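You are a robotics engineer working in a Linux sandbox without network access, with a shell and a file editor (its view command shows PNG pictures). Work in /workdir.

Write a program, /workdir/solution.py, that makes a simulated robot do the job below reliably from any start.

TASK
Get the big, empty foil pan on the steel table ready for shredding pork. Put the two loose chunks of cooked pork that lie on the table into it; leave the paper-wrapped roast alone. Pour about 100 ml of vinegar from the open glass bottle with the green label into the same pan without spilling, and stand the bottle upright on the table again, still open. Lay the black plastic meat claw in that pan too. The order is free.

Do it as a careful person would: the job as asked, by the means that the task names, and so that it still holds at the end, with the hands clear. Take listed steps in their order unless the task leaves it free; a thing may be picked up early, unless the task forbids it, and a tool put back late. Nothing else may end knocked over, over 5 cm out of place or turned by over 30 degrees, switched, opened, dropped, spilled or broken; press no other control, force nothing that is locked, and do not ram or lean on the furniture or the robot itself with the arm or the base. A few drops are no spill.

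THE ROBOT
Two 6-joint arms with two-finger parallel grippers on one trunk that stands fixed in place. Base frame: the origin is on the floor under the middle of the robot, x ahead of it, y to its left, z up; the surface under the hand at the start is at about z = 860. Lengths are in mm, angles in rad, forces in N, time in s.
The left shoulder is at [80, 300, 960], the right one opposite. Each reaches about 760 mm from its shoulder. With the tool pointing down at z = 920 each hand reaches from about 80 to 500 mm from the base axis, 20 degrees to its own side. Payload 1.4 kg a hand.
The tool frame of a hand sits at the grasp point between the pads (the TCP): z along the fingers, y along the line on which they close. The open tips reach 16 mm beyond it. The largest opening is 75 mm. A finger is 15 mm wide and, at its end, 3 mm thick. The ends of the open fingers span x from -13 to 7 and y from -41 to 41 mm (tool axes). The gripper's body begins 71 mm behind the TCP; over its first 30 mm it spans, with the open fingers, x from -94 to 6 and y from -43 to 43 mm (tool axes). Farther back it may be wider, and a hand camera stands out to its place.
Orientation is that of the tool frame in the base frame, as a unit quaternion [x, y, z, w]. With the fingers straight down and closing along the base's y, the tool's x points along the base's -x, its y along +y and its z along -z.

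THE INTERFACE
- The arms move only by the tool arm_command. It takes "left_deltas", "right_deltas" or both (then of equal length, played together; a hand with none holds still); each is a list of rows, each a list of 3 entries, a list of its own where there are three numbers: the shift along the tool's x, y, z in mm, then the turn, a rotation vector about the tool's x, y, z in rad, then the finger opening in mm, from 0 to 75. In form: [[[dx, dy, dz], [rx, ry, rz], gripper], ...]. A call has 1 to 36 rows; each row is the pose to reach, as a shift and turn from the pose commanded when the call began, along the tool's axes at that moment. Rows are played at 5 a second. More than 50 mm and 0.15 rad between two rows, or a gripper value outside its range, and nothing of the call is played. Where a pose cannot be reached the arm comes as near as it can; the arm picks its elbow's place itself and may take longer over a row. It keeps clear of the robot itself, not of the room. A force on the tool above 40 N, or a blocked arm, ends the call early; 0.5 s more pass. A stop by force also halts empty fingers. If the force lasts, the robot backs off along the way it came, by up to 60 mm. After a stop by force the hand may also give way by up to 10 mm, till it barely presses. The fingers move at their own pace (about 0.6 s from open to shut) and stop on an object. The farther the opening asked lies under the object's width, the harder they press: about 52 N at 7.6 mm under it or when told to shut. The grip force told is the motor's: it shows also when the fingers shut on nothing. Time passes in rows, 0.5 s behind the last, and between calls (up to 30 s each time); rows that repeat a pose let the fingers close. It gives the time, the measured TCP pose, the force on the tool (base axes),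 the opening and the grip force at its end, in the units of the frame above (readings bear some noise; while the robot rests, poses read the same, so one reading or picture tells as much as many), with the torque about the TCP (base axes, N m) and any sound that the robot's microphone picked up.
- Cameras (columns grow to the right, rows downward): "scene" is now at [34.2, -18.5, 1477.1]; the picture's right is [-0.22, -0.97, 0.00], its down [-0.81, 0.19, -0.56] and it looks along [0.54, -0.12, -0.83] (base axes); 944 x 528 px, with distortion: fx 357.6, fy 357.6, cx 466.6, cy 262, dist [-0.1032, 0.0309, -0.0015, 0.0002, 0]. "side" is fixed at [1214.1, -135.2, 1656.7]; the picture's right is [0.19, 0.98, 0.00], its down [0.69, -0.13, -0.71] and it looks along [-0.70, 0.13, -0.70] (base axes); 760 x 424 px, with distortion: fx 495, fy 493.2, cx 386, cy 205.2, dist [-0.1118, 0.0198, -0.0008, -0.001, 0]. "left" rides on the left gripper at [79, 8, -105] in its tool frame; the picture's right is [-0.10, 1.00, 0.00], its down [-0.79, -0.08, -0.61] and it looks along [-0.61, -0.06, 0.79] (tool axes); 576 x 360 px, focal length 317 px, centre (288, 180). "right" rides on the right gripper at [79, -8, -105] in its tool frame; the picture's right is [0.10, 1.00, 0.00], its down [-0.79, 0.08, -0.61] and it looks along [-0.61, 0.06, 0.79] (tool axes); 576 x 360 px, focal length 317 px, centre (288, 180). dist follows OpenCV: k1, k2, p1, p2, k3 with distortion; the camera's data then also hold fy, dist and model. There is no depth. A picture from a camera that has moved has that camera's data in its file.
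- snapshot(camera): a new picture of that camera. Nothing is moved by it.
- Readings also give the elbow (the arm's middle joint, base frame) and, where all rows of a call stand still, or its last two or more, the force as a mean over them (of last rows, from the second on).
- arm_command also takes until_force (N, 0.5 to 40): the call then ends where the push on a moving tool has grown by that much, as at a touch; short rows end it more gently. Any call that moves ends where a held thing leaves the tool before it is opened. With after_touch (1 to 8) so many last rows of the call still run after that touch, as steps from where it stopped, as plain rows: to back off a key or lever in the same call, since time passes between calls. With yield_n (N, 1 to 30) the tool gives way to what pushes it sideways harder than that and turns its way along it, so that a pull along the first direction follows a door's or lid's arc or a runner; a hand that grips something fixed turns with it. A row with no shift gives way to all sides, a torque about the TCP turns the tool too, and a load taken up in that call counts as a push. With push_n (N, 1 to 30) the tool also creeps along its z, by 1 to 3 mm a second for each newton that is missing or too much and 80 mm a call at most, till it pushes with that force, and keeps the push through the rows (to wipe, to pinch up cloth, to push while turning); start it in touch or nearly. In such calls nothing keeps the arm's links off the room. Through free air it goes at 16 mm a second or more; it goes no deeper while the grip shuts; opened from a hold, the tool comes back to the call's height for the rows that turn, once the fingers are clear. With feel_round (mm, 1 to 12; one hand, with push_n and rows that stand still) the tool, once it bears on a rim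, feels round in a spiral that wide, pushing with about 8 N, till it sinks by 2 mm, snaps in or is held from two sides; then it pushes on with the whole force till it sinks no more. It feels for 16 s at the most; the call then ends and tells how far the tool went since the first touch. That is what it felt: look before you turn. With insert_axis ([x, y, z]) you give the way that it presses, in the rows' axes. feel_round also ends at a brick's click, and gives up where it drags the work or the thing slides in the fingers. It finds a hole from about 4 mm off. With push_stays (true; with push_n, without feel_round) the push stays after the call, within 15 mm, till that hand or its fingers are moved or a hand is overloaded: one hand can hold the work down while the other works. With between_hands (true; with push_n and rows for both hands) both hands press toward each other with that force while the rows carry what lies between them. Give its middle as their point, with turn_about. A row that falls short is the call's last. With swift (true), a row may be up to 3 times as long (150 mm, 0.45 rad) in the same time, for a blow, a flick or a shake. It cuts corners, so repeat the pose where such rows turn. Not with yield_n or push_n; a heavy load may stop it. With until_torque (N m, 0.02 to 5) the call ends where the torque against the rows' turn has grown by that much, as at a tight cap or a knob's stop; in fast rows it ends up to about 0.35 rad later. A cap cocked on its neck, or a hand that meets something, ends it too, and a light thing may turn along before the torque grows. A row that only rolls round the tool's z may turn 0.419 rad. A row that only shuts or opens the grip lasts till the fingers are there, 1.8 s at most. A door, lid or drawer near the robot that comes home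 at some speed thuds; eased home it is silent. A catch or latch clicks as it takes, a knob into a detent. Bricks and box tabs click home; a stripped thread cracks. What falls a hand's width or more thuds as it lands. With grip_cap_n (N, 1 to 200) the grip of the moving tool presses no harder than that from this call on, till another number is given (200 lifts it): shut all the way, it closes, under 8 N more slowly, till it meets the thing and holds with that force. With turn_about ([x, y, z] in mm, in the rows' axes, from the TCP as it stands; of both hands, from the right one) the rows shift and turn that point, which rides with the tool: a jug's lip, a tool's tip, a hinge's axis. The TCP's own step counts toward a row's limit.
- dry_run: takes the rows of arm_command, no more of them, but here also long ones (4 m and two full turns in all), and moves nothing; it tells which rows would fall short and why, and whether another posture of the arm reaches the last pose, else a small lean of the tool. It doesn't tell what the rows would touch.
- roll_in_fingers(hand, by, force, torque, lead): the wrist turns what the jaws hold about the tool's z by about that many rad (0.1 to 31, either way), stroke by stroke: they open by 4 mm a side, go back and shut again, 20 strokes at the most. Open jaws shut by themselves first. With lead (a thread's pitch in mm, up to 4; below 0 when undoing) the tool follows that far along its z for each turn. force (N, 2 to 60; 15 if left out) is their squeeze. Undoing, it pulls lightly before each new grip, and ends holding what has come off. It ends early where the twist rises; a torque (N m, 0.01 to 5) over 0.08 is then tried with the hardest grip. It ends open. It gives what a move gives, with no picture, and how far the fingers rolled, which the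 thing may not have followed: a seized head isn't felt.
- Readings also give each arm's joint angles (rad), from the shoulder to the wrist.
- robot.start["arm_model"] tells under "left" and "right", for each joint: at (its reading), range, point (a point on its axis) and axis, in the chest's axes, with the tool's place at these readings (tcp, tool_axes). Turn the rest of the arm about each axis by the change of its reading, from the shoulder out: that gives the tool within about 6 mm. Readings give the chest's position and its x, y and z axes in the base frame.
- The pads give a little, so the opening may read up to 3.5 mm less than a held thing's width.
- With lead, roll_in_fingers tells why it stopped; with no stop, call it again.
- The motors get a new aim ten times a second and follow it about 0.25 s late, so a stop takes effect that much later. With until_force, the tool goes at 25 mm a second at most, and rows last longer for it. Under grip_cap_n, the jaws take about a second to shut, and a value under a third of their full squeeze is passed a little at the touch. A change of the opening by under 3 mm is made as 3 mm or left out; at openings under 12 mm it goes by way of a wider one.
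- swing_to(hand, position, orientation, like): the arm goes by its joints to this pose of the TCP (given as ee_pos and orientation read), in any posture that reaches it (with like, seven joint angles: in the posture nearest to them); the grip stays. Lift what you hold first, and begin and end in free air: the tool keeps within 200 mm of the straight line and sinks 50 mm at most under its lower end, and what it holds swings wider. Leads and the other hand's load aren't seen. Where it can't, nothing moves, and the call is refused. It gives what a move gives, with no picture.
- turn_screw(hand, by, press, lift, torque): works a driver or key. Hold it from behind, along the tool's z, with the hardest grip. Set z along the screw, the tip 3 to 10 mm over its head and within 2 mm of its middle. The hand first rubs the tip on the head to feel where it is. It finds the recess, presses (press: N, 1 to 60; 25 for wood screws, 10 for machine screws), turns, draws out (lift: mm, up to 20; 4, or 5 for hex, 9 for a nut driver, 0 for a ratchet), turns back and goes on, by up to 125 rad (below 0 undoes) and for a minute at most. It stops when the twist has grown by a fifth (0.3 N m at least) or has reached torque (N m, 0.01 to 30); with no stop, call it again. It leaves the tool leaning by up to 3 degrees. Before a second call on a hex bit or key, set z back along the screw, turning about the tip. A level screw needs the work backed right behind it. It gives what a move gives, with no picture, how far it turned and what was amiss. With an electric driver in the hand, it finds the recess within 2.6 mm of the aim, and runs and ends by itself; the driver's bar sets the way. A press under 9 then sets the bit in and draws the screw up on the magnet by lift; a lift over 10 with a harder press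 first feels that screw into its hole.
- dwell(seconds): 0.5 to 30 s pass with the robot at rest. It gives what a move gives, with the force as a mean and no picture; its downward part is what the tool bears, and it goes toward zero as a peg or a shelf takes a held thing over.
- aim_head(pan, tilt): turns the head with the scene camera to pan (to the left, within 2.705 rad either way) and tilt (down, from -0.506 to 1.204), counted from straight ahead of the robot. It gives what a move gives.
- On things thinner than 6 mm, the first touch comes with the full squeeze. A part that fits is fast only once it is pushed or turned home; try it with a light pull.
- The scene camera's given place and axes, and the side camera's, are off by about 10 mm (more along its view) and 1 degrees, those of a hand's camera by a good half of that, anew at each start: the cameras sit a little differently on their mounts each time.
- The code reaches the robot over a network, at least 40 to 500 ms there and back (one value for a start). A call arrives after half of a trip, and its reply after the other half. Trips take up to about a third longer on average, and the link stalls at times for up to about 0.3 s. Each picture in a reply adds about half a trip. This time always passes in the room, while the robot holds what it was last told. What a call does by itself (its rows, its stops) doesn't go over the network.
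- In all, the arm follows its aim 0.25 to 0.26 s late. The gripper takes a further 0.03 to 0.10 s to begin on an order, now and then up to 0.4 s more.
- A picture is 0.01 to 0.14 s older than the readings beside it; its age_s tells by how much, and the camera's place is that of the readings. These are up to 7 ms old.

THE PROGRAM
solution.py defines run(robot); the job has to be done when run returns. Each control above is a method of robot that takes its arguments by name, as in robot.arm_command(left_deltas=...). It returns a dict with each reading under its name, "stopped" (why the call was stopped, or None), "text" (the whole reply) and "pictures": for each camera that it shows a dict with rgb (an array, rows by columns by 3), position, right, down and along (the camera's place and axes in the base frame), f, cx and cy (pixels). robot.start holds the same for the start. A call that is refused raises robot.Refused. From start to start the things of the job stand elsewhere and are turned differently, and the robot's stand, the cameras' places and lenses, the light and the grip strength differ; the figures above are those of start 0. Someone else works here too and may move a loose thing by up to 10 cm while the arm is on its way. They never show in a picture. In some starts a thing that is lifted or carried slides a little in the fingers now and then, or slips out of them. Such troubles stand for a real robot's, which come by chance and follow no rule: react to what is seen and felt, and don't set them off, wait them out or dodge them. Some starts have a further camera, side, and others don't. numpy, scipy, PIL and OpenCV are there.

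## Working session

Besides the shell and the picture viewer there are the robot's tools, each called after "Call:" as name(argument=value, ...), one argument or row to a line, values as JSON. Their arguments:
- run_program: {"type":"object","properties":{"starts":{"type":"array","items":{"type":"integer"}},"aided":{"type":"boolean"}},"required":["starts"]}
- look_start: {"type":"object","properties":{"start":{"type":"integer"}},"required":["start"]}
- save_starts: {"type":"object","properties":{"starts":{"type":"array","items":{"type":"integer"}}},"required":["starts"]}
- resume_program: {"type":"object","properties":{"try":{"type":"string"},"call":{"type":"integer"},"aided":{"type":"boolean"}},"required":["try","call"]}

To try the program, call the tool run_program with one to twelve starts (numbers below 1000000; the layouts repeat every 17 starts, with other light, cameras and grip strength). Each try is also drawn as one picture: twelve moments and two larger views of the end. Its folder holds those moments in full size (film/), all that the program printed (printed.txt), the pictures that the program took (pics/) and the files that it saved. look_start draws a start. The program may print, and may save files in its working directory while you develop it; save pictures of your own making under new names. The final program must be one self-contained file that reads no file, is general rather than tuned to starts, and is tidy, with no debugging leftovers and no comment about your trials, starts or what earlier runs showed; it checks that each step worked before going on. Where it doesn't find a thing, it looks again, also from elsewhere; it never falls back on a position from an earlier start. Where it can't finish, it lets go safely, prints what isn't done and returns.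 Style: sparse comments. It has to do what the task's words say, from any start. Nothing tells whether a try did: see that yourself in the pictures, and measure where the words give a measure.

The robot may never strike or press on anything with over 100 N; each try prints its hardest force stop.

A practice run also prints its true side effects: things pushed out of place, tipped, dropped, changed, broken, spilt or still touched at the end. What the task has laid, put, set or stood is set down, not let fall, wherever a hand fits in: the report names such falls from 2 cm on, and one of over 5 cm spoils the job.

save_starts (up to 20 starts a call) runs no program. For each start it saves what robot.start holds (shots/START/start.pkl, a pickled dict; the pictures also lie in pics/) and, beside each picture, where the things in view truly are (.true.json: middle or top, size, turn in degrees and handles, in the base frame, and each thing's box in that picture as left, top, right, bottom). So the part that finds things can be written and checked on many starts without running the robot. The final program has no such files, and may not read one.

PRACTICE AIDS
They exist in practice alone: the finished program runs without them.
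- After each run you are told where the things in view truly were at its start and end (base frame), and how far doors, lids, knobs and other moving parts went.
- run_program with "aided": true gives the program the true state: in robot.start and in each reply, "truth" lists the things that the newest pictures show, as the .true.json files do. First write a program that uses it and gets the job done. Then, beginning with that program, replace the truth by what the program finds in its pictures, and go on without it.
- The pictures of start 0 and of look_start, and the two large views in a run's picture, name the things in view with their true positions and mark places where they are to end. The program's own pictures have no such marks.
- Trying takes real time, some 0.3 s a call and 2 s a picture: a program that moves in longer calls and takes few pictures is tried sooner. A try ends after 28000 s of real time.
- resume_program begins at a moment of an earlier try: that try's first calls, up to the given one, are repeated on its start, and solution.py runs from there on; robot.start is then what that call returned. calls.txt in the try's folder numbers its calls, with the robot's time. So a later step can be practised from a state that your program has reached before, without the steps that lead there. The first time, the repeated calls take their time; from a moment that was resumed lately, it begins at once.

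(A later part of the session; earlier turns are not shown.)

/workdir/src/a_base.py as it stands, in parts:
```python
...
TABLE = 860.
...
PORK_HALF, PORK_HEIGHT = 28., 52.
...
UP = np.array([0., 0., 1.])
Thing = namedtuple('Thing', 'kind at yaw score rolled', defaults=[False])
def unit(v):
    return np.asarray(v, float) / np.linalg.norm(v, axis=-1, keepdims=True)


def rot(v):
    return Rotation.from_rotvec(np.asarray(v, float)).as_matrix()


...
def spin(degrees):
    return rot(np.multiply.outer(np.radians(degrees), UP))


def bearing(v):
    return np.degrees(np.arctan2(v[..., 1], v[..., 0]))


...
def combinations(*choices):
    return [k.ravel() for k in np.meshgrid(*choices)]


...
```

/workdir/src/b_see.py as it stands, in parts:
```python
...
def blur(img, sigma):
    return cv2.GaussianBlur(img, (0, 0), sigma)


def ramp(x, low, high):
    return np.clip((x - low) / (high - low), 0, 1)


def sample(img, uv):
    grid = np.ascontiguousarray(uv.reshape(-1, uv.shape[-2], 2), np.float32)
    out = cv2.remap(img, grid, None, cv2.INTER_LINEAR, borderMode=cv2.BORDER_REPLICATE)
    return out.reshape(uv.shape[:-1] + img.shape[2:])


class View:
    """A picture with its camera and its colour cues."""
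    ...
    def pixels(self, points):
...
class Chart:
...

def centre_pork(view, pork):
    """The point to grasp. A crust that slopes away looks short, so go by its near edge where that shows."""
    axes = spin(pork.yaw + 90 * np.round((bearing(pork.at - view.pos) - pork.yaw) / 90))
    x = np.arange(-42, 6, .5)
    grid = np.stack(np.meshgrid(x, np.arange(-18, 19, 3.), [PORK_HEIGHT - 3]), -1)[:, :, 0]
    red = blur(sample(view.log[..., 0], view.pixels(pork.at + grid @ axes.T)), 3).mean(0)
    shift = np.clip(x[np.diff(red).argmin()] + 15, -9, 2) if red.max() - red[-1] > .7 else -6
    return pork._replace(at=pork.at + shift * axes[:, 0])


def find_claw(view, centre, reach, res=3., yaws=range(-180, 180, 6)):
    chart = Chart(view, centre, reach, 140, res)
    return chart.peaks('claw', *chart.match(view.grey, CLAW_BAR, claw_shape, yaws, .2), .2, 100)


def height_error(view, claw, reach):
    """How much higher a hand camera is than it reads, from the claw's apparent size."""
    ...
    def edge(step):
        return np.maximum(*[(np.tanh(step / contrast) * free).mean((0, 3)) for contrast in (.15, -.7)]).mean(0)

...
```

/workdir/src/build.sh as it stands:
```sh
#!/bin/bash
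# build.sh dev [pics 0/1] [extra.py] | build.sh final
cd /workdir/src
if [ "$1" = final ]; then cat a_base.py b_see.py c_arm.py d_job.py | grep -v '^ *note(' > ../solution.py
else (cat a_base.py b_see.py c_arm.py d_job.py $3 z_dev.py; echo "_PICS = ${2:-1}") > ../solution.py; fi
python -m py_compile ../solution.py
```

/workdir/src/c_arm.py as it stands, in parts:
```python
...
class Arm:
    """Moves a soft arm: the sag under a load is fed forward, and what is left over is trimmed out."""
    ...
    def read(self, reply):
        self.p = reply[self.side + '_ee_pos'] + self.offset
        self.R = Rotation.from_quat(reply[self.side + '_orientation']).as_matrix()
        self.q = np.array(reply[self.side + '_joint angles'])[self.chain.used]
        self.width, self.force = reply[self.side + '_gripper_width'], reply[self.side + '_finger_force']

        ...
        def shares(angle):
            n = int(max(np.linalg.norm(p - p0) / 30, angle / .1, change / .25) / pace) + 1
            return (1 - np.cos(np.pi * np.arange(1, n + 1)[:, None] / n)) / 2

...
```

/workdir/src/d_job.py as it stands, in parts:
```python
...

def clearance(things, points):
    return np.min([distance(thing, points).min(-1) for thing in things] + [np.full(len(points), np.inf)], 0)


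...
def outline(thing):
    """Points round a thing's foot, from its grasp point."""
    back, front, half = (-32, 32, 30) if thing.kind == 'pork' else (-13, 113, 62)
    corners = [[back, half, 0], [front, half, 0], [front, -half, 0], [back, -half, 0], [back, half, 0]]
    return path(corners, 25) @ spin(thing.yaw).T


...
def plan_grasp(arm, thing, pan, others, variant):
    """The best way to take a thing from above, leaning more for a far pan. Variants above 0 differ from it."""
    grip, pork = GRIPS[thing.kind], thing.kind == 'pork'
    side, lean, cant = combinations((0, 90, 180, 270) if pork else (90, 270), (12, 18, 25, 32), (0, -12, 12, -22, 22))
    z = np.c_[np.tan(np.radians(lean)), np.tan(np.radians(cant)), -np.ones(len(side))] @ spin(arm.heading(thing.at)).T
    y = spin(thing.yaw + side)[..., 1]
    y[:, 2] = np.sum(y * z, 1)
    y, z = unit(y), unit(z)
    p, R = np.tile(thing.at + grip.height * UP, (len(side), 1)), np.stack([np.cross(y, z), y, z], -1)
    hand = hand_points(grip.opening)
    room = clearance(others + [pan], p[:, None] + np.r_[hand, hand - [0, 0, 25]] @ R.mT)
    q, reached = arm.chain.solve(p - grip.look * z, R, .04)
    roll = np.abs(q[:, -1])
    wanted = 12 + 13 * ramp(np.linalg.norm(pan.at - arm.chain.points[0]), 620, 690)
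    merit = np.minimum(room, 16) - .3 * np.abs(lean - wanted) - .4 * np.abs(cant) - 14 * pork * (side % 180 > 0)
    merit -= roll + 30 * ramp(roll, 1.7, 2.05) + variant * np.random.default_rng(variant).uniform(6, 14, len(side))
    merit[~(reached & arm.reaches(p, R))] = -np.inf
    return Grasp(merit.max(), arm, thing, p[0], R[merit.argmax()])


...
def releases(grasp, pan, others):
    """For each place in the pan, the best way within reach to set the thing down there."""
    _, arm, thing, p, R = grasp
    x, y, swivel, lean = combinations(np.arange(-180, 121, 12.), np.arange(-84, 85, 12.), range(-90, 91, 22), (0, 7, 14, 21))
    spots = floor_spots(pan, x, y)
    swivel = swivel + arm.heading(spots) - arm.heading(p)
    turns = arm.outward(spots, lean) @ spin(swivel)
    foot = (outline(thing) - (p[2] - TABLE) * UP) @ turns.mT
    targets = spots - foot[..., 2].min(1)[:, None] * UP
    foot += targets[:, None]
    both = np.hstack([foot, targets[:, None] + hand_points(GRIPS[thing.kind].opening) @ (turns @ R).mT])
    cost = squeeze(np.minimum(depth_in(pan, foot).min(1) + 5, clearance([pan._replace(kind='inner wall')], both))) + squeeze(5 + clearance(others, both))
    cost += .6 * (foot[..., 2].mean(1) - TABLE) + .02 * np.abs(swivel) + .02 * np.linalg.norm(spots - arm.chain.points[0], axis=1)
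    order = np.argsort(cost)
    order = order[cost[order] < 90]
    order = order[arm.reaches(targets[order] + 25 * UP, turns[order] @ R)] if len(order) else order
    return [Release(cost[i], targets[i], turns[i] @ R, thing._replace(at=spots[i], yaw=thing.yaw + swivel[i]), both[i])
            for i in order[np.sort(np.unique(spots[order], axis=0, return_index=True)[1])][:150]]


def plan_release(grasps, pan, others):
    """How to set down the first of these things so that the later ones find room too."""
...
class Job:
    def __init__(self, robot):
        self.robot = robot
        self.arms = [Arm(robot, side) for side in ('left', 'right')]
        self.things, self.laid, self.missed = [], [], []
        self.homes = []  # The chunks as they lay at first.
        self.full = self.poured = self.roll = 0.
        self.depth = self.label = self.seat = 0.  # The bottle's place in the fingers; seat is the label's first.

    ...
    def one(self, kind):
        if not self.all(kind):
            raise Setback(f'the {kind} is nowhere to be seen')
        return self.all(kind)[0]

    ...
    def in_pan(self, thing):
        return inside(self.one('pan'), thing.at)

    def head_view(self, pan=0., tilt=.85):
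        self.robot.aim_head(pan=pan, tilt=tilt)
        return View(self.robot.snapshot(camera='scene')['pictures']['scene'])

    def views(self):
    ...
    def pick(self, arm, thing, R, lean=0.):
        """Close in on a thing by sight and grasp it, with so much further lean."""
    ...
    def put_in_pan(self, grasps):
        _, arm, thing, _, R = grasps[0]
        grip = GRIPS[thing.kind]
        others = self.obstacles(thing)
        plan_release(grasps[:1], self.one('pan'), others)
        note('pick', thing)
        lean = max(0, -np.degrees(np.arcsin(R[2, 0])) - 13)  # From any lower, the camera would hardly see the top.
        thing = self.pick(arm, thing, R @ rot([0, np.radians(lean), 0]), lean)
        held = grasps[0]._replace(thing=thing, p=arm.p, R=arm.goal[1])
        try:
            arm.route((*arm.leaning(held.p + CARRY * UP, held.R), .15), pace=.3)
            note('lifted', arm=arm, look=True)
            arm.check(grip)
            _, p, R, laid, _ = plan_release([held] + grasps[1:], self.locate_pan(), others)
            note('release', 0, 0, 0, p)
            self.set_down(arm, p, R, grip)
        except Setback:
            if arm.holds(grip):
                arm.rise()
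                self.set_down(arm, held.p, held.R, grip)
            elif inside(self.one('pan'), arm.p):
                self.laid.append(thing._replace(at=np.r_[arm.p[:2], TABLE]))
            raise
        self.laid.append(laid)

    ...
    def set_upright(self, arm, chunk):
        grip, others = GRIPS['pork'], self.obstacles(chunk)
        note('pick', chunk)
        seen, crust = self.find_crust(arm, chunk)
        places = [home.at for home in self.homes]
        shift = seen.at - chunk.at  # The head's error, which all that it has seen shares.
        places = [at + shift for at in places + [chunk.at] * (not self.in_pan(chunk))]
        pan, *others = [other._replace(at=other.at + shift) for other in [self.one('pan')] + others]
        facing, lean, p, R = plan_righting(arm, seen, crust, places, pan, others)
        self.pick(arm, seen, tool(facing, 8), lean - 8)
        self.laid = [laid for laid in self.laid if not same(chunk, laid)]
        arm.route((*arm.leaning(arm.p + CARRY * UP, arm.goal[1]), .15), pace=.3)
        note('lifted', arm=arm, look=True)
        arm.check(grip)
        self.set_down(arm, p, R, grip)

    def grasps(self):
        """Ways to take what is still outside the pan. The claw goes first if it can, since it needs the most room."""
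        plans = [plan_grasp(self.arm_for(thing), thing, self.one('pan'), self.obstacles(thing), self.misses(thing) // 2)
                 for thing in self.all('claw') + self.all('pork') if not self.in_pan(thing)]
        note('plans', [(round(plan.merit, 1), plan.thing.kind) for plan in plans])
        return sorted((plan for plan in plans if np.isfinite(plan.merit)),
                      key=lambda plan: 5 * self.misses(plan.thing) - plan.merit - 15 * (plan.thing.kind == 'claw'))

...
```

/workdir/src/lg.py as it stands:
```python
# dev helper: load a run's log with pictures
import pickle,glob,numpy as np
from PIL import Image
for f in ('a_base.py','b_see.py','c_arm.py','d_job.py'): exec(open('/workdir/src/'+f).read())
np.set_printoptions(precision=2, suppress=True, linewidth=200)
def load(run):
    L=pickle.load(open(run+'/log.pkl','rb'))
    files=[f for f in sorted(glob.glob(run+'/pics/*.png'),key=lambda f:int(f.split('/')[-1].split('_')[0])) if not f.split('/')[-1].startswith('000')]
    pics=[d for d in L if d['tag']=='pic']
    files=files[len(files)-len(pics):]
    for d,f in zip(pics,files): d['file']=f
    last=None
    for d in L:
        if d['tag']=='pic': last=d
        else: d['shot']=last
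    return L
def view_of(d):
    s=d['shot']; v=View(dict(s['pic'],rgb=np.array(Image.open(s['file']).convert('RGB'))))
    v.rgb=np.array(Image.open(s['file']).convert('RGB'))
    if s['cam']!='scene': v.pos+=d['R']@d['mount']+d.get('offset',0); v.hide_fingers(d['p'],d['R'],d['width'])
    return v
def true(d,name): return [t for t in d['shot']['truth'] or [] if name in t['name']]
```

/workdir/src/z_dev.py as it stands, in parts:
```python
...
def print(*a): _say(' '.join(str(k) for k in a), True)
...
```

View /tmp/m2.png

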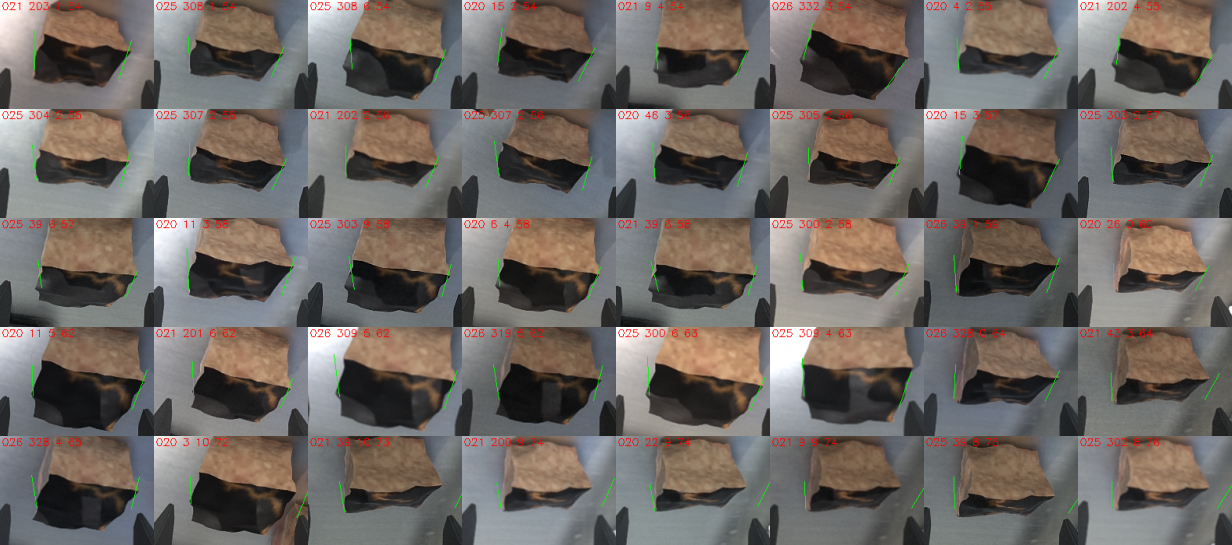

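```bash
cd /workdir/src; python - <<'E'
s=open('b_see.py').read()
a=s.index('def centre_pork'); b=s.index('def find_claw')
s=s[:a]+'''def centre_pork(view, pork):
    """The point to grasp: midway between the flanks and, since a sloping crust looks short, behind its near edge."""
    axes = spin(pork.yaw + 90 * np.round((bearing(pork.at - view.pos) - pork.yaw) / 90))
    x, y = np.arange(-42, 7, .5), np.arange(-46, 46.5, .5)
    uv = view.pixels(pork.at + np.stack(np.meshgrid(x, y, [PORK_HEIGHT - 3]), -1)[:, :, 0] @ axes.T)
    core = np.abs(y) < 18
    red = blur(sample(view.log[..., 0], uv[core]), 3).mean(0)
    ahead = np.clip(x[np.diff(red).argmin()] + 15, -9, 2) if red.max() - red[-1] > .7 else -6
    grey, brown = [sample(cue, uv[:, x > -20]) for cue in (view.grey, view.brown)]
    solid = np.maximum(brown, ramp(grey - np.percentile(grey[core], 20), .9, .5))
    run = np.cumsum(np.percentile(solid, 85, axis=1) - .5)
    right, left = y[np.where(y < 0, run, np.inf).argmin()], y[np.where(y > 0, run, -np.inf).argmax()]
    return pork._replace(at=pork.at + axes @ [ahead, (left + right) / 2 if 48 < left - right < 66 else 0, 0])


'''+s[b:]
open('b_see.py','w').write(s)
s=open('d_job.py').read()
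s=s.replace('''    side, lean, cant = combinations((0, 90, 180, 270) if pork else (90, 270), (12, 18, 25, 32), (0, -12, 12, -22, 22))
''','''    sides = (0, 90, 180, 270) if pork else (90, 270)
    side, lean, cant = combinations(sides, (12, 18, 25, 32), (0, -6, 6, -12, 12, -22, 22))
''').replace('''.4 * np.abs(cant) - 14 * pork * (side % 180 > 0)
''','''.3 * np.abs(cant) - 60 * pork * np.abs(y[:, 2])
''')
open('d_job.py','w').write(s)
E
cat > t54.py <<'E'
exec(open('lg.py').read())
def note(*a,**k): pass
st=pickle.load(open('../shots/0/start.pkl','rb'))
class Rb: start=st
arm=Arm(Rb,'right')
for dy in (0,100,-100):
  for ex,yaw in ((0,6),(25,0),(-25,12)):
    o=np.array([ex,dy,0.])
    T=[Thing('claw',np.array([585,-273,860.])+o,8,.4),Thing('pork',np.array([436,-260,860.])+o,yaw,.4),Thing('pork',np.array([432,-380,860.])+o,yaw,.4)]
    pan=Thing('pan',np.array([630,-10,860.])+o,0,.6)
    G=[plan_grasp(arm,t,pan,[k for k in T if k is not t],0) for t in T]
    P=[]
    def note(tag,*a,**k): P.append(a)
    try: plan_release(G,pan,[])
    except Setback as e: print(e)
    print(dy,ex,[(round(g.merit),'lean%.0f'%np.degrees(np.arccos(-g.R[2,2])),'skew%.0f'%np.degrees(np.arcsin(g.R[2,1])),'yaw%.0f'%bearing(g.R[:,1])) for g in G], round(P[-1][0]),[(k.at[:2]-pan.at[:2]).round().tolist() for k in P[-1][1]])
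E
python t54.py
```

```text
0 0 [(14, 'lean18', 'skew18', 'yaw8'), (15, 'lean18', 'skew0', 'yaw96'), (13, 'lean19', 'skew-0', 'yaw96')] 50 [[-72.0, -12.0], [-144.0, -48.0], [-156.0, 48.0]]
0 25 [(14, 'lean18', 'skew18', 'yaw8'), (13, 'lean18', 'skew2', 'yaw90'), (12, 'lean26', 'skew1', 'yaw90')] 55 [[-60.0, -12.0], [-156.0, -48.0], [-156.0, 36.0]]
0 -25 [(15, 'lean12', 'skew12', 'yaw8'), (15, 'lean12', 'skew-1', 'yaw102'), (13, 'lean13', 'skew0', 'yaw102')] 46 [[-48.0, -12.0], [-144.0, -48.0], [-144.0, 36.0]]
100 0 [(14, 'lean25', 'skew25', 'yaw8'), (13, 'lean26', 'skew1', 'yaw96'), (15, 'lean25', 'skew-1', 'yaw96')] 86 [[-36.0, 0.0], [-132.0, -48.0], [-156.0, 36.0]]
100 25 [(14, 'lean25', 'skew25', 'yaw8'), (11, 'lean19', 'skew0', 'yaw90'), (15, 'lean25', 'skew1', 'yaw90')] 90 [[-60.0, 0.0], [-156.0, -60.0], [-144.0, 24.0]]
100 -25 [(13, 'lean25', 'skew25', 'yaw8'), (12, 'lean26', 'skew-1', 'yaw102'), (12, 'lean18', 'skew-3', 'yaw102')] 75 [[-12.0, 0.0], [-84.0, -48.0], [-144.0, 24.0]]
-100 0 [(15, 'lean12', 'skew12', 'yaw8'), (12, 'lean12', 'skew-3', 'yaw96'), (12, 'lean13', 'skew-1', 'yaw96')] 38 [[-60.0, -12.0], [-132.0, -48.0], [-144.0, 48.0]]
-100 25 [(13, 'lean18', 'skew17', 'yaw8'), (14, 'lean12', 'skew-2', 'yaw90'), (13, 'lean13', 'skew0', 'yaw90')] 39 [[-60.0, -12.0], [-144.0, -48.0], [-144.0, 48.0]]
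-100 -25 [(15, 'lean12', 'skew12', 'yaw8'), (13, 'lean13', 'skew1', 'yaw102'), (10, 'lean13', 'skew-3', 'yaw102')] 36 [[-36.0, -12.0], [-144.0, -48.0], [-120.0, 48.0]]
```

```bash
cd /workdir/src; cat > t55.py <<'E'
exec(open('lg.py').read())
rows=[]
for r in sorted(glob.glob('../runs/0[12]*')):
    if r[8:11] not in('019','020','021','025','026'): continue
    L=load(r); shifts=[]; cur=None
    for i,d in enumerate(L):
        if d['tag']=='pick': cur=Thing(*d['a'][0]); pan=None
        if d['tag']=='down': sh=(d['goal'][0]-cur.at)[:2]; shifts.append(sh)
        if d['tag']=='over' and cur is not None and d['side']=='right': pan=Thing(*d['a'][0])
        if d['tag']=='open' and pan is not None:
            T=d['shot']['truth'] or []
            tp=[t for t in T if 'foil' in t['name']]; tt=[t for t in T if ('claw' if cur.kind=='claw' else 'piece') in t['name']]
            if not tp or not tt or abs(d['p'][1]-pan.at[1])>150: continue
            t=min(tt,key=lambda t:np.linalg.norm(t['centre']-d['p'])); c=np.array(t['centre'])[:2]
            if cur.kind=='claw': c=c-47*spin(t['yaw'])[:2,0]
            D=(d['goal'][0][:2]-pan.at[:2])-(c-np.array(tp[0]['centre'])[:2])
            rows.append(('claw' if cur.kind=='claw' else int(t['size'][0]),D,sh,np.mean(shifts,0)))
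for k in('claw',55,65):
    A=[r for r in rows if r[0]==k]; D=np.array([a[1] for a in A]); 
    print(k,len(A),'D mean',D.mean(0),'sd',D.std(0),'range',D.min(0),D.max(0))
    for j,n in((2,'own'),(3,'mean')):
        S=np.array([a[j] for a in A]); g=[np.polyfit(S[:,c],D[:,c],1) for c in(0,1)]
        print('   ',n,'S mean',S.mean(0),'gain,off',np.round(g,2).tolist(),'res sd',[round(np.std(D[:,c]-np.polyval(g[c],S[:,c])),1) for c in(0,1)], 'gain .7:',(D-.7*S).mean(0),(D-.7*S).std(0))
E
python t55.py
```

```text
claw 30 D mean [-5.23  0.25] sd [15.96 11.28] range [-34.4 -23.4] [29.47 21.11]
    own S mean [10.79 -3.83] gain,off [[1.28, -19.0], [0.83, 3.45]] res sd [np.float64(7.8), np.float64(5.7)] gain .7: [-12.79   2.94] [10.    5.87]
    mean S mean [10.76 -3.81] gain,off [[1.23, -18.42], [0.83, 3.4]] res sd [np.float64(8.4), np.float64(5.8)] gain .7: [-12.76   2.92] [10.19  5.94]
55 30 D mean [ 0.3  -6.53] sd [16.55 13.52] range [-27.35 -44.45] [38.23 18.16]
    own S mean [-5.6  -5.52] gain,off [[1.11, 6.52], [0.64, -3.01]] res sd [np.float64(8.2), np.float64(10.1)] gain .7: [ 4.22 -2.66] [ 9.78 10.13]
    mean S mean [ 2.31 -5.75] gain,off [[1.22, -2.52], [0.81, -1.86]] res sd [np.float64(8.4), np.float64(9.2)] gain .7: [-1.32 -2.5 ] [10.39  9.32]
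65 29 D mean [-13.47  -2.23] sd [19.44 14.29] range [-62.93 -29.65] [36.91 20.06]
    own S mean [ -0.86 -10.57] gain,off [[1.33, -12.33], [0.45, 2.55]] res sd [np.float64(10.7), np.float64(13.3)] gain .7: [-12.87   5.17] [13.15 13.6 ]
    mean S mean [ 2.91 -7.8 ] gain,off [[1.25, -17.12], [0.4, 0.9]] res sd [np.float64(12.1), np.float64(13.4)] gain .7: [-15.51   3.23] [13.8 13.9]
```

```bash
cd /workdir/src; python - <<'E'
s=open('d_job.py').read()
s=s.replace('''def clearance(things, points):''','''def shifted(things, shift):
    return [thing._replace(at=thing.at + shift) for thing in things]


def clearance(things, points):''')
s=s.replace('''    foot = (outline(thing) - (p[2] - TABLE) * UP) @ turns.mT
    targets = spots - foot[..., 2].min(1)[:, None] * UP
''','''    short = 8 * (thing.kind == 'pork') * unit(R[:, 0] * [1, 1, 0])  # A chunk is held short of its middle.
    foot = (outline(thing) - short - (p[2] - TABLE) * UP) @ turns.mT
    targets = spots + spin(swivel) @ short - foot[..., 2].min(1)[:, None] * UP
''')
s=s.replace('''        self.full = self.poured = self.roll = 0.
''','''        self.head_error, self.sightings = np.zeros(3), 0
        self.full = self.poured = self.roll = 0.
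''')
s=s.replace('''        return View(self.robot.snapshot(camera='scene')['pictures']['scene'])
''','''        view = View(self.robot.snapshot(camera='scene')['pictures']['scene'])
        view.pos += self.head_error
        return view

    def align(self, error):
        """Shift the head's camera, and all that it has seen, toward where the hand finds things."""
        self.sightings += 1
        shift = np.clip(error, -35, 35) / (self.sightings + .25)
        self.head_error += shift
        self.things, self.homes = shifted(self.things, shift), shifted(self.homes, shift)
        note('align', shift, self.head_error)
        return shift
''')
s=s.replace('''        thing = self.pick(arm, thing, R @ rot([0, np.radians(lean), 0]), lean)
        held = grasps[0]._replace(thing=thing, p=arm.p, R=arm.goal[1])
''','''        seen = self.pick(arm, thing, R @ rot([0, np.radians(lean), 0]), lean)
        others = shifted(others, self.align(seen.at - thing.at))
        held = grasps[0]._replace(thing=seen, p=arm.p, R=arm.goal[1])
''')
s=s.replace('''        places = [home.at for home in self.homes]
        shift = seen.at - chunk.at  # The head's error, which all that it has seen shares.
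        places = [at + shift for at in places + [chunk.at] * (not self.in_pan(chunk))]
        pan, *others = [other._replace(at=other.at + shift) for other in [self.one('pan')] + others]
''','''        shift = seen.at - chunk.at  # The head's error, which all that it has seen shares.
        places = [place.at + shift for place in self.homes + [chunk] * (not self.in_pan(chunk))]
        pan, *others = shifted([self.one('pan')] + others, shift)
''')
open('d_job.py','w').write(s)
E
python t54.py | cut -c150-; ./build.sh dev 1;  python -c "print([(n,n%17) for n in range(340,375) if n%17 in (5,9,13,12)])"
```

```text
6.0, 48.0]]
6.0, 48.0]]
-144.0, -48.0]]
.0, 24.0]]
44.0, 36.0]]
[-156.0, 36.0]]
[-144.0, 48.0]]
[-156.0, 48.0]]
], [-144.0, 48.0]]
[(345, 5), (349, 9), (352, 12), (353, 13), (362, 5), (366, 9), (369, 12), (370, 13)]
```

Call:
run_program(
  starts=[39,328,332,345,349,353,362,366,352,340,341,342],
  aided=true,
)

```text
start 39: the program ran to its end; ended at 365 s after 197 calls; force stops 0; side effects: none; picture: runs/027_start39/film.png
truly, at the start (base frame, mm): piece of pork middle [436.0, -160.0, 885.0], turned 0.0 degrees; big foil pan middle [630.0, 90.0, 900.0], turned 0.0 degrees; piece of pork middle [432.0, -280.0, 887.0], turned 0.0 degrees; condiment bottle middle [550.0, 380.0, 976.0], turned 0.0 degrees; carving table top [800.0, 350.0, 860.0], turned 0.0 degrees; meat claw middle [632.0, -166.0, 871.0], turned 8.0 degrees; lid middle [420.0, 350.0, 869.0], turned 0.0 degrees; middle table drawer middle [511.0, 350.0, 719.0], slid to 0.0 (shut 0.0, open 380.0); right table drawer middle [511.0, -340.0, 719.0], slid to 0.0 (shut 0.0, open 380.0); kitchen scale middle [700.0, -370.0, 869.0], turned -90.0 degrees
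truly, at the end (base frame, mm): piece of pork middle [578.0, 48.0, 889.0], turned 6.0 degrees; big foil pan middle [629.0, 89.0, 900.0], turned 0.0 degrees; piece of pork middle [498.0, 131.0, 891.0], turned 86.0 degrees; condiment bottle middle [549.0, 380.0, 976.0], turned 1.0 degrees; carving table top [800.0, 350.0, 860.0], turned 0.0 degrees; meat claw middle [678.0, 119.0, 875.0], turned 16.0 degrees; lid middle [420.0, 350.0, 869.0], turned 0.0 degrees; kitchen scale tare button middle [614.0, -425.0, 879.0], slid to -0.0 (shut 0.0, open 2.0)
truly, parts that move: middle table drawer slides from 0 (shut) to 380 (open) mm: 0 at the start, 0 to 0 on the way, 0 at the end; right table drawer slides from 0 (shut) to 380 (open) mm: 0 at the start, 0 to 0 on the way, 0 at the end; kitchen scale tare button slides from 0 (shut) to 2 (open) mm: -0 at the start, -0 to -0 on the way, -0 at the end
Setback: stopped in row 12 (right hand): the held thing left the tool; the commanded pose is now the measured one
Done, with 104 ml of vinegar.

start 328: the program ran to its end; ended at 265 s after 168 calls; force stops 0; side effects: none; picture: runs/027_start328/film.png
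truly, at the start (base frame, mm): piece of pork middle [436.0, -160.0, 885.0], turned 0.0 degrees; big foil pan middle [630.0, 90.0, 900.0], turned 0.0 degrees; piece of pork middle [432.0, -280.0, 887.0], turned 0.0 degrees; condiment bottle middle [550.0, 380.0, 976.0], turned 0.0 degrees; carving table top [800.0, 350.0, 860.0], turned 0.0 degrees; meat claw middle [632.0, -166.0, 871.0], turned 8.0 degrees; lid middle [420.0, 350.0, 869.0], turned 0.0 degrees; middle table drawer middle [511.0, 350.0, 719.0], slid to 0.0 (shut 0.0, open 380.0); right table drawer middle [511.0, -340.0, 719.0], slid to 0.0 (shut 0.0, open 380.0); kitchen scale middle [700.0, -370.0, 869.0], turned -90.0 degrees
truly, at the end (base frame, mm): piece of pork middle [511.0, 36.0, 889.0], turned -56.0 degrees; big foil pan middle [629.0, 89.0, 900.0], turned 0.0 degrees; piece of pork middle [477.0, 126.0, 891.0], turned 116.0 degrees; condiment bottle middle [551.0, 379.0, 976.0], turned 2.0 degrees; carving table top [800.0, 350.0, 860.0], turned 0.0 degrees; meat claw middle [635.0, 110.0, 875.0], turned 27.0 degrees; lid middle [420.0, 350.0, 869.0], turned 0.0 degrees; kitchen scale tare button middle [614.0, -425.0, 879.0], slid to -0.0 (shut 0.0, open 2.0)
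truly, parts that move: middle table drawer slides from 0 (shut) to 380 (open) mm: 0 at the start, 0 to 0 on the way, 0 at the end; right table drawer slides from 0 (shut) to 380 (open) mm: 0 at the start, 0 to 0 on the way, 0 at the end; kitchen scale tare button slides from 0 (shut) to 2 (open) mm: -0 at the start, -0 to -0 on the way, -0 at the end
Done, with 96 ml of vinegar.

start 332: the program ran to its end; ended at 346 s after 196 calls; force stops 0; side effects: none; picture: runs/027_start332/film.png
truly, at the start (base frame, mm): piece of pork middle [436.0, -160.0, 885.0], turned 0.0 degrees; big foil pan middle [630.0, 90.0, 900.0], turned 0.0 degrees; piece of pork middle [432.0, -280.0, 887.0], turned 0.0 degrees; condiment bottle middle [550.0, 380.0, 976.0], turned 0.0 degrees; carving table top [800.0, 350.0, 860.0], turned 0.0 degrees; meat claw middle [632.0, -166.0, 871.0], turned 8.0 degrees; lid middle [420.0, 350.0, 869.0], turned 0.0 degrees; middle table drawer middle [511.0, 350.0, 719.0], slid to 0.0 (shut 0.0, open 380.0); right table drawer middle [511.0, -340.0, 719.0], slid to 0.0 (shut 0.0, open 380.0); kitchen scale middle [700.0, -370.0, 869.0], turned -90.0 degrees
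truly, at the end (base frame, mm): piece of pork middle [575.0, 39.0, 889.0], turned 12.0 degrees; big foil pan middle [625.0, 88.0, 900.0], turned 0.0 degrees; piece of pork middle [481.0, 119.0, 891.0], turned -168.0 degrees; condiment bottle middle [555.0, 376.0, 977.0], turned 5.0 degrees; carving table top [800.0, 350.0, 860.0], turned 0.0 degrees; meat claw middle [673.0, 105.0, 875.0], turned 21.0 degrees; lid middle [420.0, 350.0, 869.0], turned 0.0 degrees; kitchen scale tare button middle [614.0, -425.0, 879.0], slid to -0.0 (shut 0.0, open 2.0)
truly, parts that move: middle table drawer slides from 0 (shut) to 380 (open) mm: 0 at the start, 0 to 0 on the way, 0 at the end; right table drawer slides from 0 (shut) to 380 (open) mm: 0 at the start, 0 to 0 on the way, 0 at the end; kitchen scale tare button slides from 0 (shut) to 2 (open) mm: -0 at the start, -0 to -0 on the way, -0 at the end
Setback: stopped in row 12 (right hand): the held thing left the tool; the commanded pose is now the measured one
Done, with 100 ml of vinegar.

start 345: the program ran to its end; ended at 296 s after 170 calls; force stops 0; side effects: none; picture: runs/027_start345/film.png
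truly, at the start (base frame, mm): piece of pork middle [436.0, -160.0, 885.0], turned 0.0 degrees; big foil pan middle [630.0, 90.0, 900.0], turned 0.0 degrees; piece of pork middle [432.0, -280.0, 887.0], turned 0.0 degrees; condiment bottle middle [550.0, 380.0, 976.0], turned 0.0 degrees; carving table top [800.0, 350.0, 860.0], turned 0.0 degrees; meat claw middle [632.0, -166.0, 871.0], turned 8.0 degrees; lid middle [420.0, 350.0, 869.0], turned 0.0 degrees; middle table drawer middle [511.0, 350.0, 719.0], slid to 0.0 (shut 0.0, open 380.0); right table drawer middle [511.0, -340.0, 719.0], slid to 0.0 (shut 0.0, open 380.0); kitchen scale tare button middle [614.0, -425.0, 879.0], slid to -0.0 (shut 0.0, open 2.0); kitchen scale middle [700.0, -370.0, 869.0], turned -90.0 degrees
truly, at the end (base frame, mm): piece of pork middle [502.0, 139.0, 889.0], turned 71.0 degrees; big foil pan middle [630.0, 90.0, 900.0], turned 0.0 degrees; piece of pork middle [528.0, 30.0, 891.0], turned 15.0 degrees; condiment bottle middle [552.0, 379.0, 976.0], turned 1.0 degrees; carving table top [800.0, 350.0, 860.0], turned 0.0 degrees; meat claw middle [654.0, 108.0, 875.0], turned 24.0 degrees; lid middle [420.0, 350.0, 869.0], turned 0.0 degrees; kitchen scale tare button middle [614.0, -425.0, 879.0], slid to -0.0 (shut 0.0, open 2.0)
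truly, parts that move: middle table drawer slides from 0 (shut) to 380 (open) mm: 0 at the start, 0 to 0 on the way, 0 at the end; right table drawer slides from 0 (shut) to 380 (open) mm: 0 at the start, 0 to 0 on the way, 0 at the end; kitchen scale tare button slides from 0 (shut) to 2 (open) mm: -0 at the start, -0 to -0 on the way, -0 at the end
Done, with 98 ml of vinegar.

start 349: the program ran to its end; ended at 384 s after 185 calls; force stops 0; side effects: none; picture: runs/027_start349/film.png
truly, at the start (base frame, mm): piece of pork middle [436.0, -160.0, 885.0], turned 0.0 degrees; big foil pan middle [630.0, 90.0, 900.0], turned 0.0 degrees; piece of pork middle [432.0, -280.0, 887.0], turned 0.0 degrees; condiment bottle middle [550.0, 380.0, 976.0], turned 0.0 degrees; carving table top [800.0, 350.0, 860.0], turned 0.0 degrees; meat claw middle [632.0, -166.0, 871.0], turned 8.0 degrees; lid middle [420.0, 350.0, 869.0], turned 0.0 degrees; middle table drawer middle [511.0, 350.0, 719.0], slid to 0.0 (shut 0.0, open 380.0); right table drawer middle [511.0, -340.0, 719.0], slid to 0.0 (shut 0.0, open 380.0); kitchen scale middle [700.0, -370.0, 869.0], turned -90.0 degrees
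truly, at the end (base frame, mm): piece of pork middle [525.0, 23.0, 889.0], turned -42.0 degrees; big foil pan middle [629.0, 87.0, 900.0], turned 0.0 degrees; piece of pork middle [489.0, 124.0, 891.0], turned 102.0 degrees; condiment bottle middle [549.0, 378.0, 977.0], turned 1.0 degrees; carving table top [800.0, 350.0, 860.0], turned 0.0 degrees; meat claw middle [642.0, 101.0, 875.0], turned 26.0 degrees; lid middle [420.0, 350.0, 869.0], turned 0.0 degrees; kitchen scale tare button middle [614.0, -425.0, 879.0], slid to -0.0 (shut 0.0, open 2.0)
truly, parts that move: middle table drawer slides from 0 (shut) to 380 (open) mm: 0 at the start, 0 to 0 on the way, 0 at the end; right table drawer slides from 0 (shut) to 380 (open) mm: 0 at the start, 0 to 0 on the way, 0 at the end; kitchen scale tare button slides from 0 (shut) to 2 (open) mm: -0 at the start, -0 to -0 on the way, -0 at the end
Setback: the pork is not where it was
Done, with 97 ml of vinegar.

start 353: the program ran to its end; ended at 279 s after 170 calls; force stops 0; side effects: none; picture: runs/027_start353/film.png
truly, at the start (base frame, mm): piece of pork middle [436.0, -160.0, 885.0], turned 0.0 degrees; big foil pan middle [630.0, 90.0, 900.0], turned 0.0 degrees; piece of pork middle [432.0, -280.0, 887.0], turned 0.0 degrees; condiment bottle middle [550.0, 380.0, 976.0], turned 0.0 degrees; carving table top [800.0, 350.0, 860.0], turned 0.0 degrees; meat claw middle [632.0, -166.0, 871.0], turned 8.0 degrees; lid middle [420.0, 350.0, 869.0], turned 0.0 degrees; middle table drawer middle [511.0, 350.0, 719.0], slid to 0.0 (shut 0.0, open 380.0); right table drawer middle [511.0, -340.0, 719.0], slid to 0.0 (shut 0.0, open 380.0); kitchen scale middle [700.0,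 -370.0, 869.0], turned -90.0 degrees
truly, at the end (base frame, mm): piece of pork middle [505.0, 38.0, 889.0], turned -56.0 degrees; big foil pan middle [627.0, 89.0, 900.0], turned 0.0 degrees; piece of pork middle [478.0, 129.0, 891.0], turned 98.0 degrees; condiment bottle middle [547.0, 379.0, 976.0], turned 4.0 degrees; carving table top [800.0, 350.0, 860.0], turned 0.0 degrees; meat claw middle [634.0, 113.0, 875.0], turned 25.0 degrees; lid middle [420.0, 350.0, 869.0], turned 0.0 degrees; kitchen scale tare button middle [614.0, -425.0, 879.0], slid to -0.0 (shut 0.0, open 2.0)
truly, parts that move: middle table drawer slides from 0 (shut) to 380 (open) mm: 0 at the start, 0 to 0 on the way, 0 at the end; right table drawer slides from 0 (shut) to 380 (open) mm: 0 at the start, 0 to 0 on the way, 0 at the end; kitchen scale tare button slides from 0 (shut) to 2 (open) mm: -0 at the start, -0 to -0 on the way, -0 at the end
Done, with 100 ml of vinegar.

start 362: the program ran to its end; ended at 343 s after 178 calls; force stops 0; side effects: none; picture: runs/027_start362/film.png
truly, at the start (base frame, mm): piece of pork middle [436.0, -160.0, 885.0], turned 0.0 degrees; big foil pan middle [630.0, 90.0, 900.0], turned 0.0 degrees; piece of pork middle [432.0, -280.0, 887.0], turned 0.0 degrees; condiment bottle middle [550.0, 380.0, 976.0], turned 0.0 degrees; carving table top [800.0, 350.0, 860.0], turned 0.0 degrees; meat claw middle [632.0, -166.0, 871.0], turned 8.0 degrees; lid middle [420.0, 350.0, 869.0], turned 0.0 degrees; middle table drawer middle [511.0, 350.0, 719.0], slid to 0.0 (shut 0.0, open 380.0); right table drawer middle [511.0, -340.0, 719.0], slid to 0.0 (shut 0.0, open 380.0); kitchen scale middle [700.0,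 -370.0, 869.0], turned -90.0 degrees
truly, at the end (base frame, mm): piece of pork middle [495.0, 137.0, 889.0], turned 69.0 degrees; big foil pan middle [626.0, 87.0, 900.0], turned 0.0 degrees; piece of pork middle [504.0, 41.0, 891.0], turned -43.0 degrees; condiment bottle middle [550.0, 378.0, 976.0], turned 1.0 degrees; carving table top [800.0, 350.0, 860.0], turned 0.0 degrees; meat claw middle [639.0, 103.0, 875.0], turned 25.0 degrees; lid middle [420.0, 350.0, 869.0], turned 0.0 degrees; kitchen scale tare button middle [614.0, -425.0, 879.0], slid to -0.0 (shut 0.0, open 2.0)
truly, parts that move: middle table drawer slides from 0 (shut) to 380 (open) mm: 0 at the start, 0 to 0 on the way, 0 at the end; right table drawer slides from 0 (shut) to 380 (open) mm: 0 at the start, 0 to 0 on the way, 0 at the end; kitchen scale tare button slides from 0 (shut) to 2 (open) mm: -0 at the start, -0 to -0 on the way, -0 at the end
Done, with 100 ml of vinegar.

start 366: the program ran to its end; ended at 296 s after 177 calls; force stops 0; side effects: none; picture: runs/027_start366/film.png
truly, at the start (base frame, mm): piece of pork middle [436.0, -160.0, 885.0], turned 0.0 degrees; big foil pan middle [630.0, 90.0, 900.0], turned 0.0 degrees; piece of pork middle [432.0, -280.0, 887.0], turned 0.0 degrees; condiment bottle middle [550.0, 380.0, 976.0], turned 0.0 degrees; carving table top [800.0, 350.0, 860.0], turned 0.0 degrees; meat claw middle [632.0, -166.0, 871.0], turned 8.0 degrees; lid middle [420.0, 350.0, 869.0], turned 0.0 degrees; middle table drawer middle [511.0, 350.0, 719.0], slid to 0.0 (shut 0.0, open 380.0); right table drawer middle [511.0, -340.0, 719.0], slid to 0.0 (shut 0.0, open 380.0); kitchen scale middle [700.0,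 -370.0, 869.0], turned -90.0 degrees
truly, at the end (base frame, mm): piece of pork middle [466.0, 124.0, 889.0], turned 92.0 degrees; big foil pan middle [632.0, 90.0, 900.0], turned 0.0 degrees; piece of pork middle [508.0, 33.0, 891.0], turned -43.0 degrees; condiment bottle middle [549.0, 380.0, 976.0], turned 1.0 degrees; carving table top [800.0, 350.0, 860.0], turned 0.0 degrees; meat claw middle [651.0, 99.0, 875.0], turned 23.0 degrees; lid middle [420.0, 350.0, 869.0], turned 0.0 degrees; kitchen scale tare button middle [614.0, -425.0, 879.0], slid to -0.0 (shut 0.0, open 2.0)
truly, parts that move: middle table drawer slides from 0 (shut) to 380 (open) mm: 0 at the start, 0 to 0 on the way, 0 at the end; right table drawer slides from 0 (shut) to 380 (open) mm: 0 at the start, 0 to 0 on the way, 0 at the end; kitchen scale tare button slides from 0 (shut) to 2 (open) mm: -0 at the start, -0 to -0 on the way, -0 at the end
Done, with 101 ml of vinegar.

start 352: the program ran to its end; ended at 385 s after 231 calls; force stops 0; side effects: none; picture: runs/027_start352/film.png
truly, at the start (base frame, mm): piece of pork middle [436.0, -360.0, 885.0], turned 0.0 degrees; big foil pan middle [630.0, -110.0, 900.0], turned 0.0 degrees; piece of pork middle [432.0, -480.0, 887.0], turned 0.0 degrees; condiment bottle middle [550.0, 180.0, 976.0], turned 0.0 degrees; carving table top [800.0, 150.0, 860.0], turned 0.0 degrees; meat claw middle [632.0, -366.0, 871.0], turned 8.0 degrees; lid middle [420.0, 150.0, 869.0], turned 0.0 degrees; middle table drawer middle [511.0, 150.0, 719.0], slid to 0.0 (shut 0.0, open 380.0); right table drawer middle [511.0, -540.0, 719.0], slid to 0.0 (shut 0.0, open 380.0); kitchen scale tare button middle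 [614.0, -625.0, 879.0], slid to -0.0 (shut 0.0, open 2.0)
truly, at the end (base frame, mm): piece of pork middle [502.0, -153.0, 889.0], turned 8.0 degrees; big foil pan middle [630.0, -110.0, 900.0], turned 0.0 degrees; piece of pork middle [479.0, -71.0, 891.0], turned 96.0 degrees; condiment bottle middle [546.0, 188.0, 976.0], turned 10.0 degrees; carving table top [800.0, 150.0, 860.0], turned 0.0 degrees; meat claw middle [622.0, -116.0, 875.0], turned 9.0 degrees; lid middle [420.0, 150.0, 869.0], turned 0.0 degrees; right table drawer middle [511.0, -540.0, 719.0], slid to 0.0 (shut 0.0, open 380.0)
truly, parts that move: middle table drawer slides from 0 (shut) to 380 (open) mm: 0 at the start, 0 to 0 on the way, 0 at the end; right table drawer slides from 0 (shut) to 380 (open) mm: 0 at the start, 0 to 0 on the way, 0 at the end; kitchen scale tare button slides from 0 (shut) to 2 (open) mm: -0 at the start, -0 to -0 on the way, -0 at the end
Setback: the pork is not where it was
Setback: stopped in row 11 (left hand): the held thing left the tool; the commanded pose is now the measured one
Done, with 105 ml of vinegar.

start 340: the program ran to its end; ended at 270 s after 173 calls; force stops 0; side effects: none; picture: runs/027_start340/film.png
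truly, at the start (base frame, mm): piece of pork middle [436.0, -260.0, 885.0], turned 0.0 degrees; big foil pan middle [630.0, -10.0, 900.0], turned 0.0 degrees; piece of pork middle [432.0, -380.0, 887.0], turned 0.0 degrees; condiment bottle middle [550.0, 280.0, 976.0], turned 0.0 degrees; carving table top [800.0, 250.0, 860.0], turned 0.0 degrees; meat claw middle [632.0, -266.0, 871.0], turned 8.0 degrees; lid middle [420.0, 250.0, 869.0], turned 0.0 degrees; middle table drawer middle [511.0, 250.0, 719.0], slid to 0.0 (shut 0.0, open 380.0); right table drawer middle [511.0, -440.0, 719.0], slid to 0.0 (shut 0.0, open 380.0); kitchen scale middle [700.0, -470.0, 869.0], turned -90.0 degrees
truly, at the end (base frame, mm): piece of pork middle [486.0, -71.0, 889.0], turned -18.0 degrees; big foil pan middle [629.0, -7.0, 900.0], turned 0.0 degrees; piece of pork middle [482.0, 8.0, 891.0], turned 92.0 degrees; condiment bottle middle [552.0, 281.0, 976.0], turned 0.0 degrees; carving table top [800.0, 250.0, 860.0], turned 0.0 degrees; meat claw middle [623.0, -39.0, 875.0], turned 1.0 degrees; lid middle [420.0, 250.0, 869.0], turned 0.0 degrees; right table drawer middle [511.0, -440.0, 719.0], slid to 0.0 (shut 0.0, open 380.0); kitchen scale tare button middle [614.0, -525.0, 879.0], slid to -0.0 (shut 0.0, open 2.0)
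truly, parts that move: middle table drawer slides from 0 (shut) to 380 (open) mm: 0 at the start, 0 to 0 on the way, 0 at the end; right table drawer slides from 0 (shut) to 380 (open) mm: 0 at the start, 0 to 0 on the way, 0 at the end; kitchen scale tare button slides from 0 (shut) to 2 (open) mm: -0 at the start, -0 to -0 on the way, -0 at the end
Done, with 96 ml of vinegar.

start 341: the program ran to its end; ended at 709 s after 453 calls; force stops 0; side effects: none; picture: runs/027_start341/film.png
truly, at the start (base frame, mm): piece of pork middle [436.0, -260.0, 885.0], turned 0.0 degrees; big foil pan middle [630.0, -10.0, 900.0], turned 0.0 degrees; piece of pork middle [432.0, -380.0, 887.0], turned 0.0 degrees; condiment bottle middle [550.0, 280.0, 976.0], turned 0.0 degrees; carving table top [800.0, 250.0, 860.0], turned 0.0 degrees; meat claw middle [632.0, -266.0, 871.0], turned 8.0 degrees; lid middle [420.0, 250.0, 869.0], turned 0.0 degrees; middle table drawer middle [511.0, 250.0, 719.0], slid to 0.0 (shut 0.0, open 380.0); right table drawer middle [511.0, -440.0, 719.0], slid to 0.0 (shut 0.0, open 380.0); kitchen scale middle [700.0, -470.0, 869.0], turned -90.0 degrees
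truly, at the end (base frame, mm): piece of pork middle [494.0, 41.0, 889.0], turned 72.0 degrees; big foil pan middle [629.0, -10.0, 900.0], turned 0.0 degrees; piece of pork middle [467.0, -75.0, 891.0], turned -4.0 degrees; condiment bottle middle [556.0, 300.0, 976.0], turned -6.0 degrees; carving table top [800.0, 250.0, 860.0], turned 0.0 degrees; meat claw middle [616.0, -34.0, 875.0], turned 3.0 degrees; lid middle [420.0, 250.0, 869.0], turned 0.0 degrees; right table drawer middle [511.0, -440.0, 719.0], slid to 0.0 (shut 0.0, open 380.0); kitchen scale tare button middle [614.0, -525.0, 879.0], slid to -0.0 (shut 0.0, open 2.0); middle table drawer middle [511.0, 250.0, 719.0], slid to 0.0 (shut 0.0, open 380.0)
truly, parts that move: middle table drawer slides from 0 (shut) to 380 (open) mm: 0 at the start, 0 to 0 on the way, 0 at the end; right table drawer slides from 0 (shut) to 380 (open) mm: 0 at the start, 0 to 0 on the way, 0 at the end; kitchen scale tare button slides from 0 (shut) to 2 (open) mm: -0 at the start, -0 to -0 on the way, -0 at the end
Setback: stopped in row 23 (left hand): the arm was blocked; the commanded pose is now the measured one
Setback: stopped in row 23 (left hand): the arm was blocked; the commanded pose is now the measured one
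Setback: stopped in row 23 (left hand): the arm was blocked; the commanded pose is now the measured one
Setback: stopped in row 23 (left hand): the arm was blocked; the commanded pose is now the measured one
Setback: stopped in row 23 (left hand): the arm was blocked; the commanded pose is now the measured one
Setback: the hand does not get where it should
Not done: 100 ml of vinegar in the pan (2 ml poured)

start 342: the program ran to its end; ended at 318 s after 184 calls; force stops 0; side effects: none; picture: runs/027_start342/film.png
truly, at the start (base frame, mm): piece of pork middle [436.0, -260.0, 885.0], turned 0.0 degrees; big foil pan middle [630.0, -10.0, 900.0], turned 0.0 degrees; piece of pork middle [432.0, -380.0, 887.0], turned 0.0 degrees; condiment bottle middle [550.0, 280.0, 976.0], turned 0.0 degrees; carving table top [800.0, 250.0, 860.0], turned 0.0 degrees; meat claw middle [632.0, -266.0, 871.0], turned 8.0 degrees; lid middle [420.0, 250.0, 869.0], turned 0.0 degrees; middle table drawer middle [511.0, 250.0, 719.0], slid to 0.0 (shut 0.0, open 380.0); right table drawer middle [511.0, -440.0, 719.0], slid to 0.0 (shut 0.0, open 380.0); kitchen scale middle [700.0, -470.0, 869.0], turned -90.0 degrees
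truly, at the end (base frame, mm): piece of pork middle [511.0, -71.0, 889.0], turned -62.0 degrees; big foil pan middle [631.0, -10.0, 900.0], turned 0.0 degrees; piece of pork middle [494.0, 37.0, 891.0], turned 81.0 degrees; condiment bottle middle [554.0, 280.0, 977.0], turned 0.0 degrees; carving table top [800.0, 250.0, 860.0], turned 0.0 degrees; meat claw middle [636.0, -11.0, 875.0], turned 24.0 degrees; lid middle [420.0, 250.0, 869.0], turned 0.0 degrees; right table drawer middle [511.0, -440.0, 719.0], slid to 0.0 (shut 0.0, open 380.0); kitchen scale tare button middle [614.0, -525.0, 879.0], slid to -0.0 (shut 0.0, open 2.0)
truly, parts that move: middle table drawer slides from 0 (shut) to 380 (open) mm: 0 at the start, 0 to 0 on the way, 0 at the end; right table drawer slides from 0 (shut) to 380 (open) mm: 0 at the start, 0 to 0 on the way, 0 at the end; kitchen scale tare button slides from 0 (shut) to 2 (open) mm: -0 at the start, -0 to -0 on the way, -0 at the end
Setback: the pork is not where it was
Done, with 104 ml of vinegar.
```

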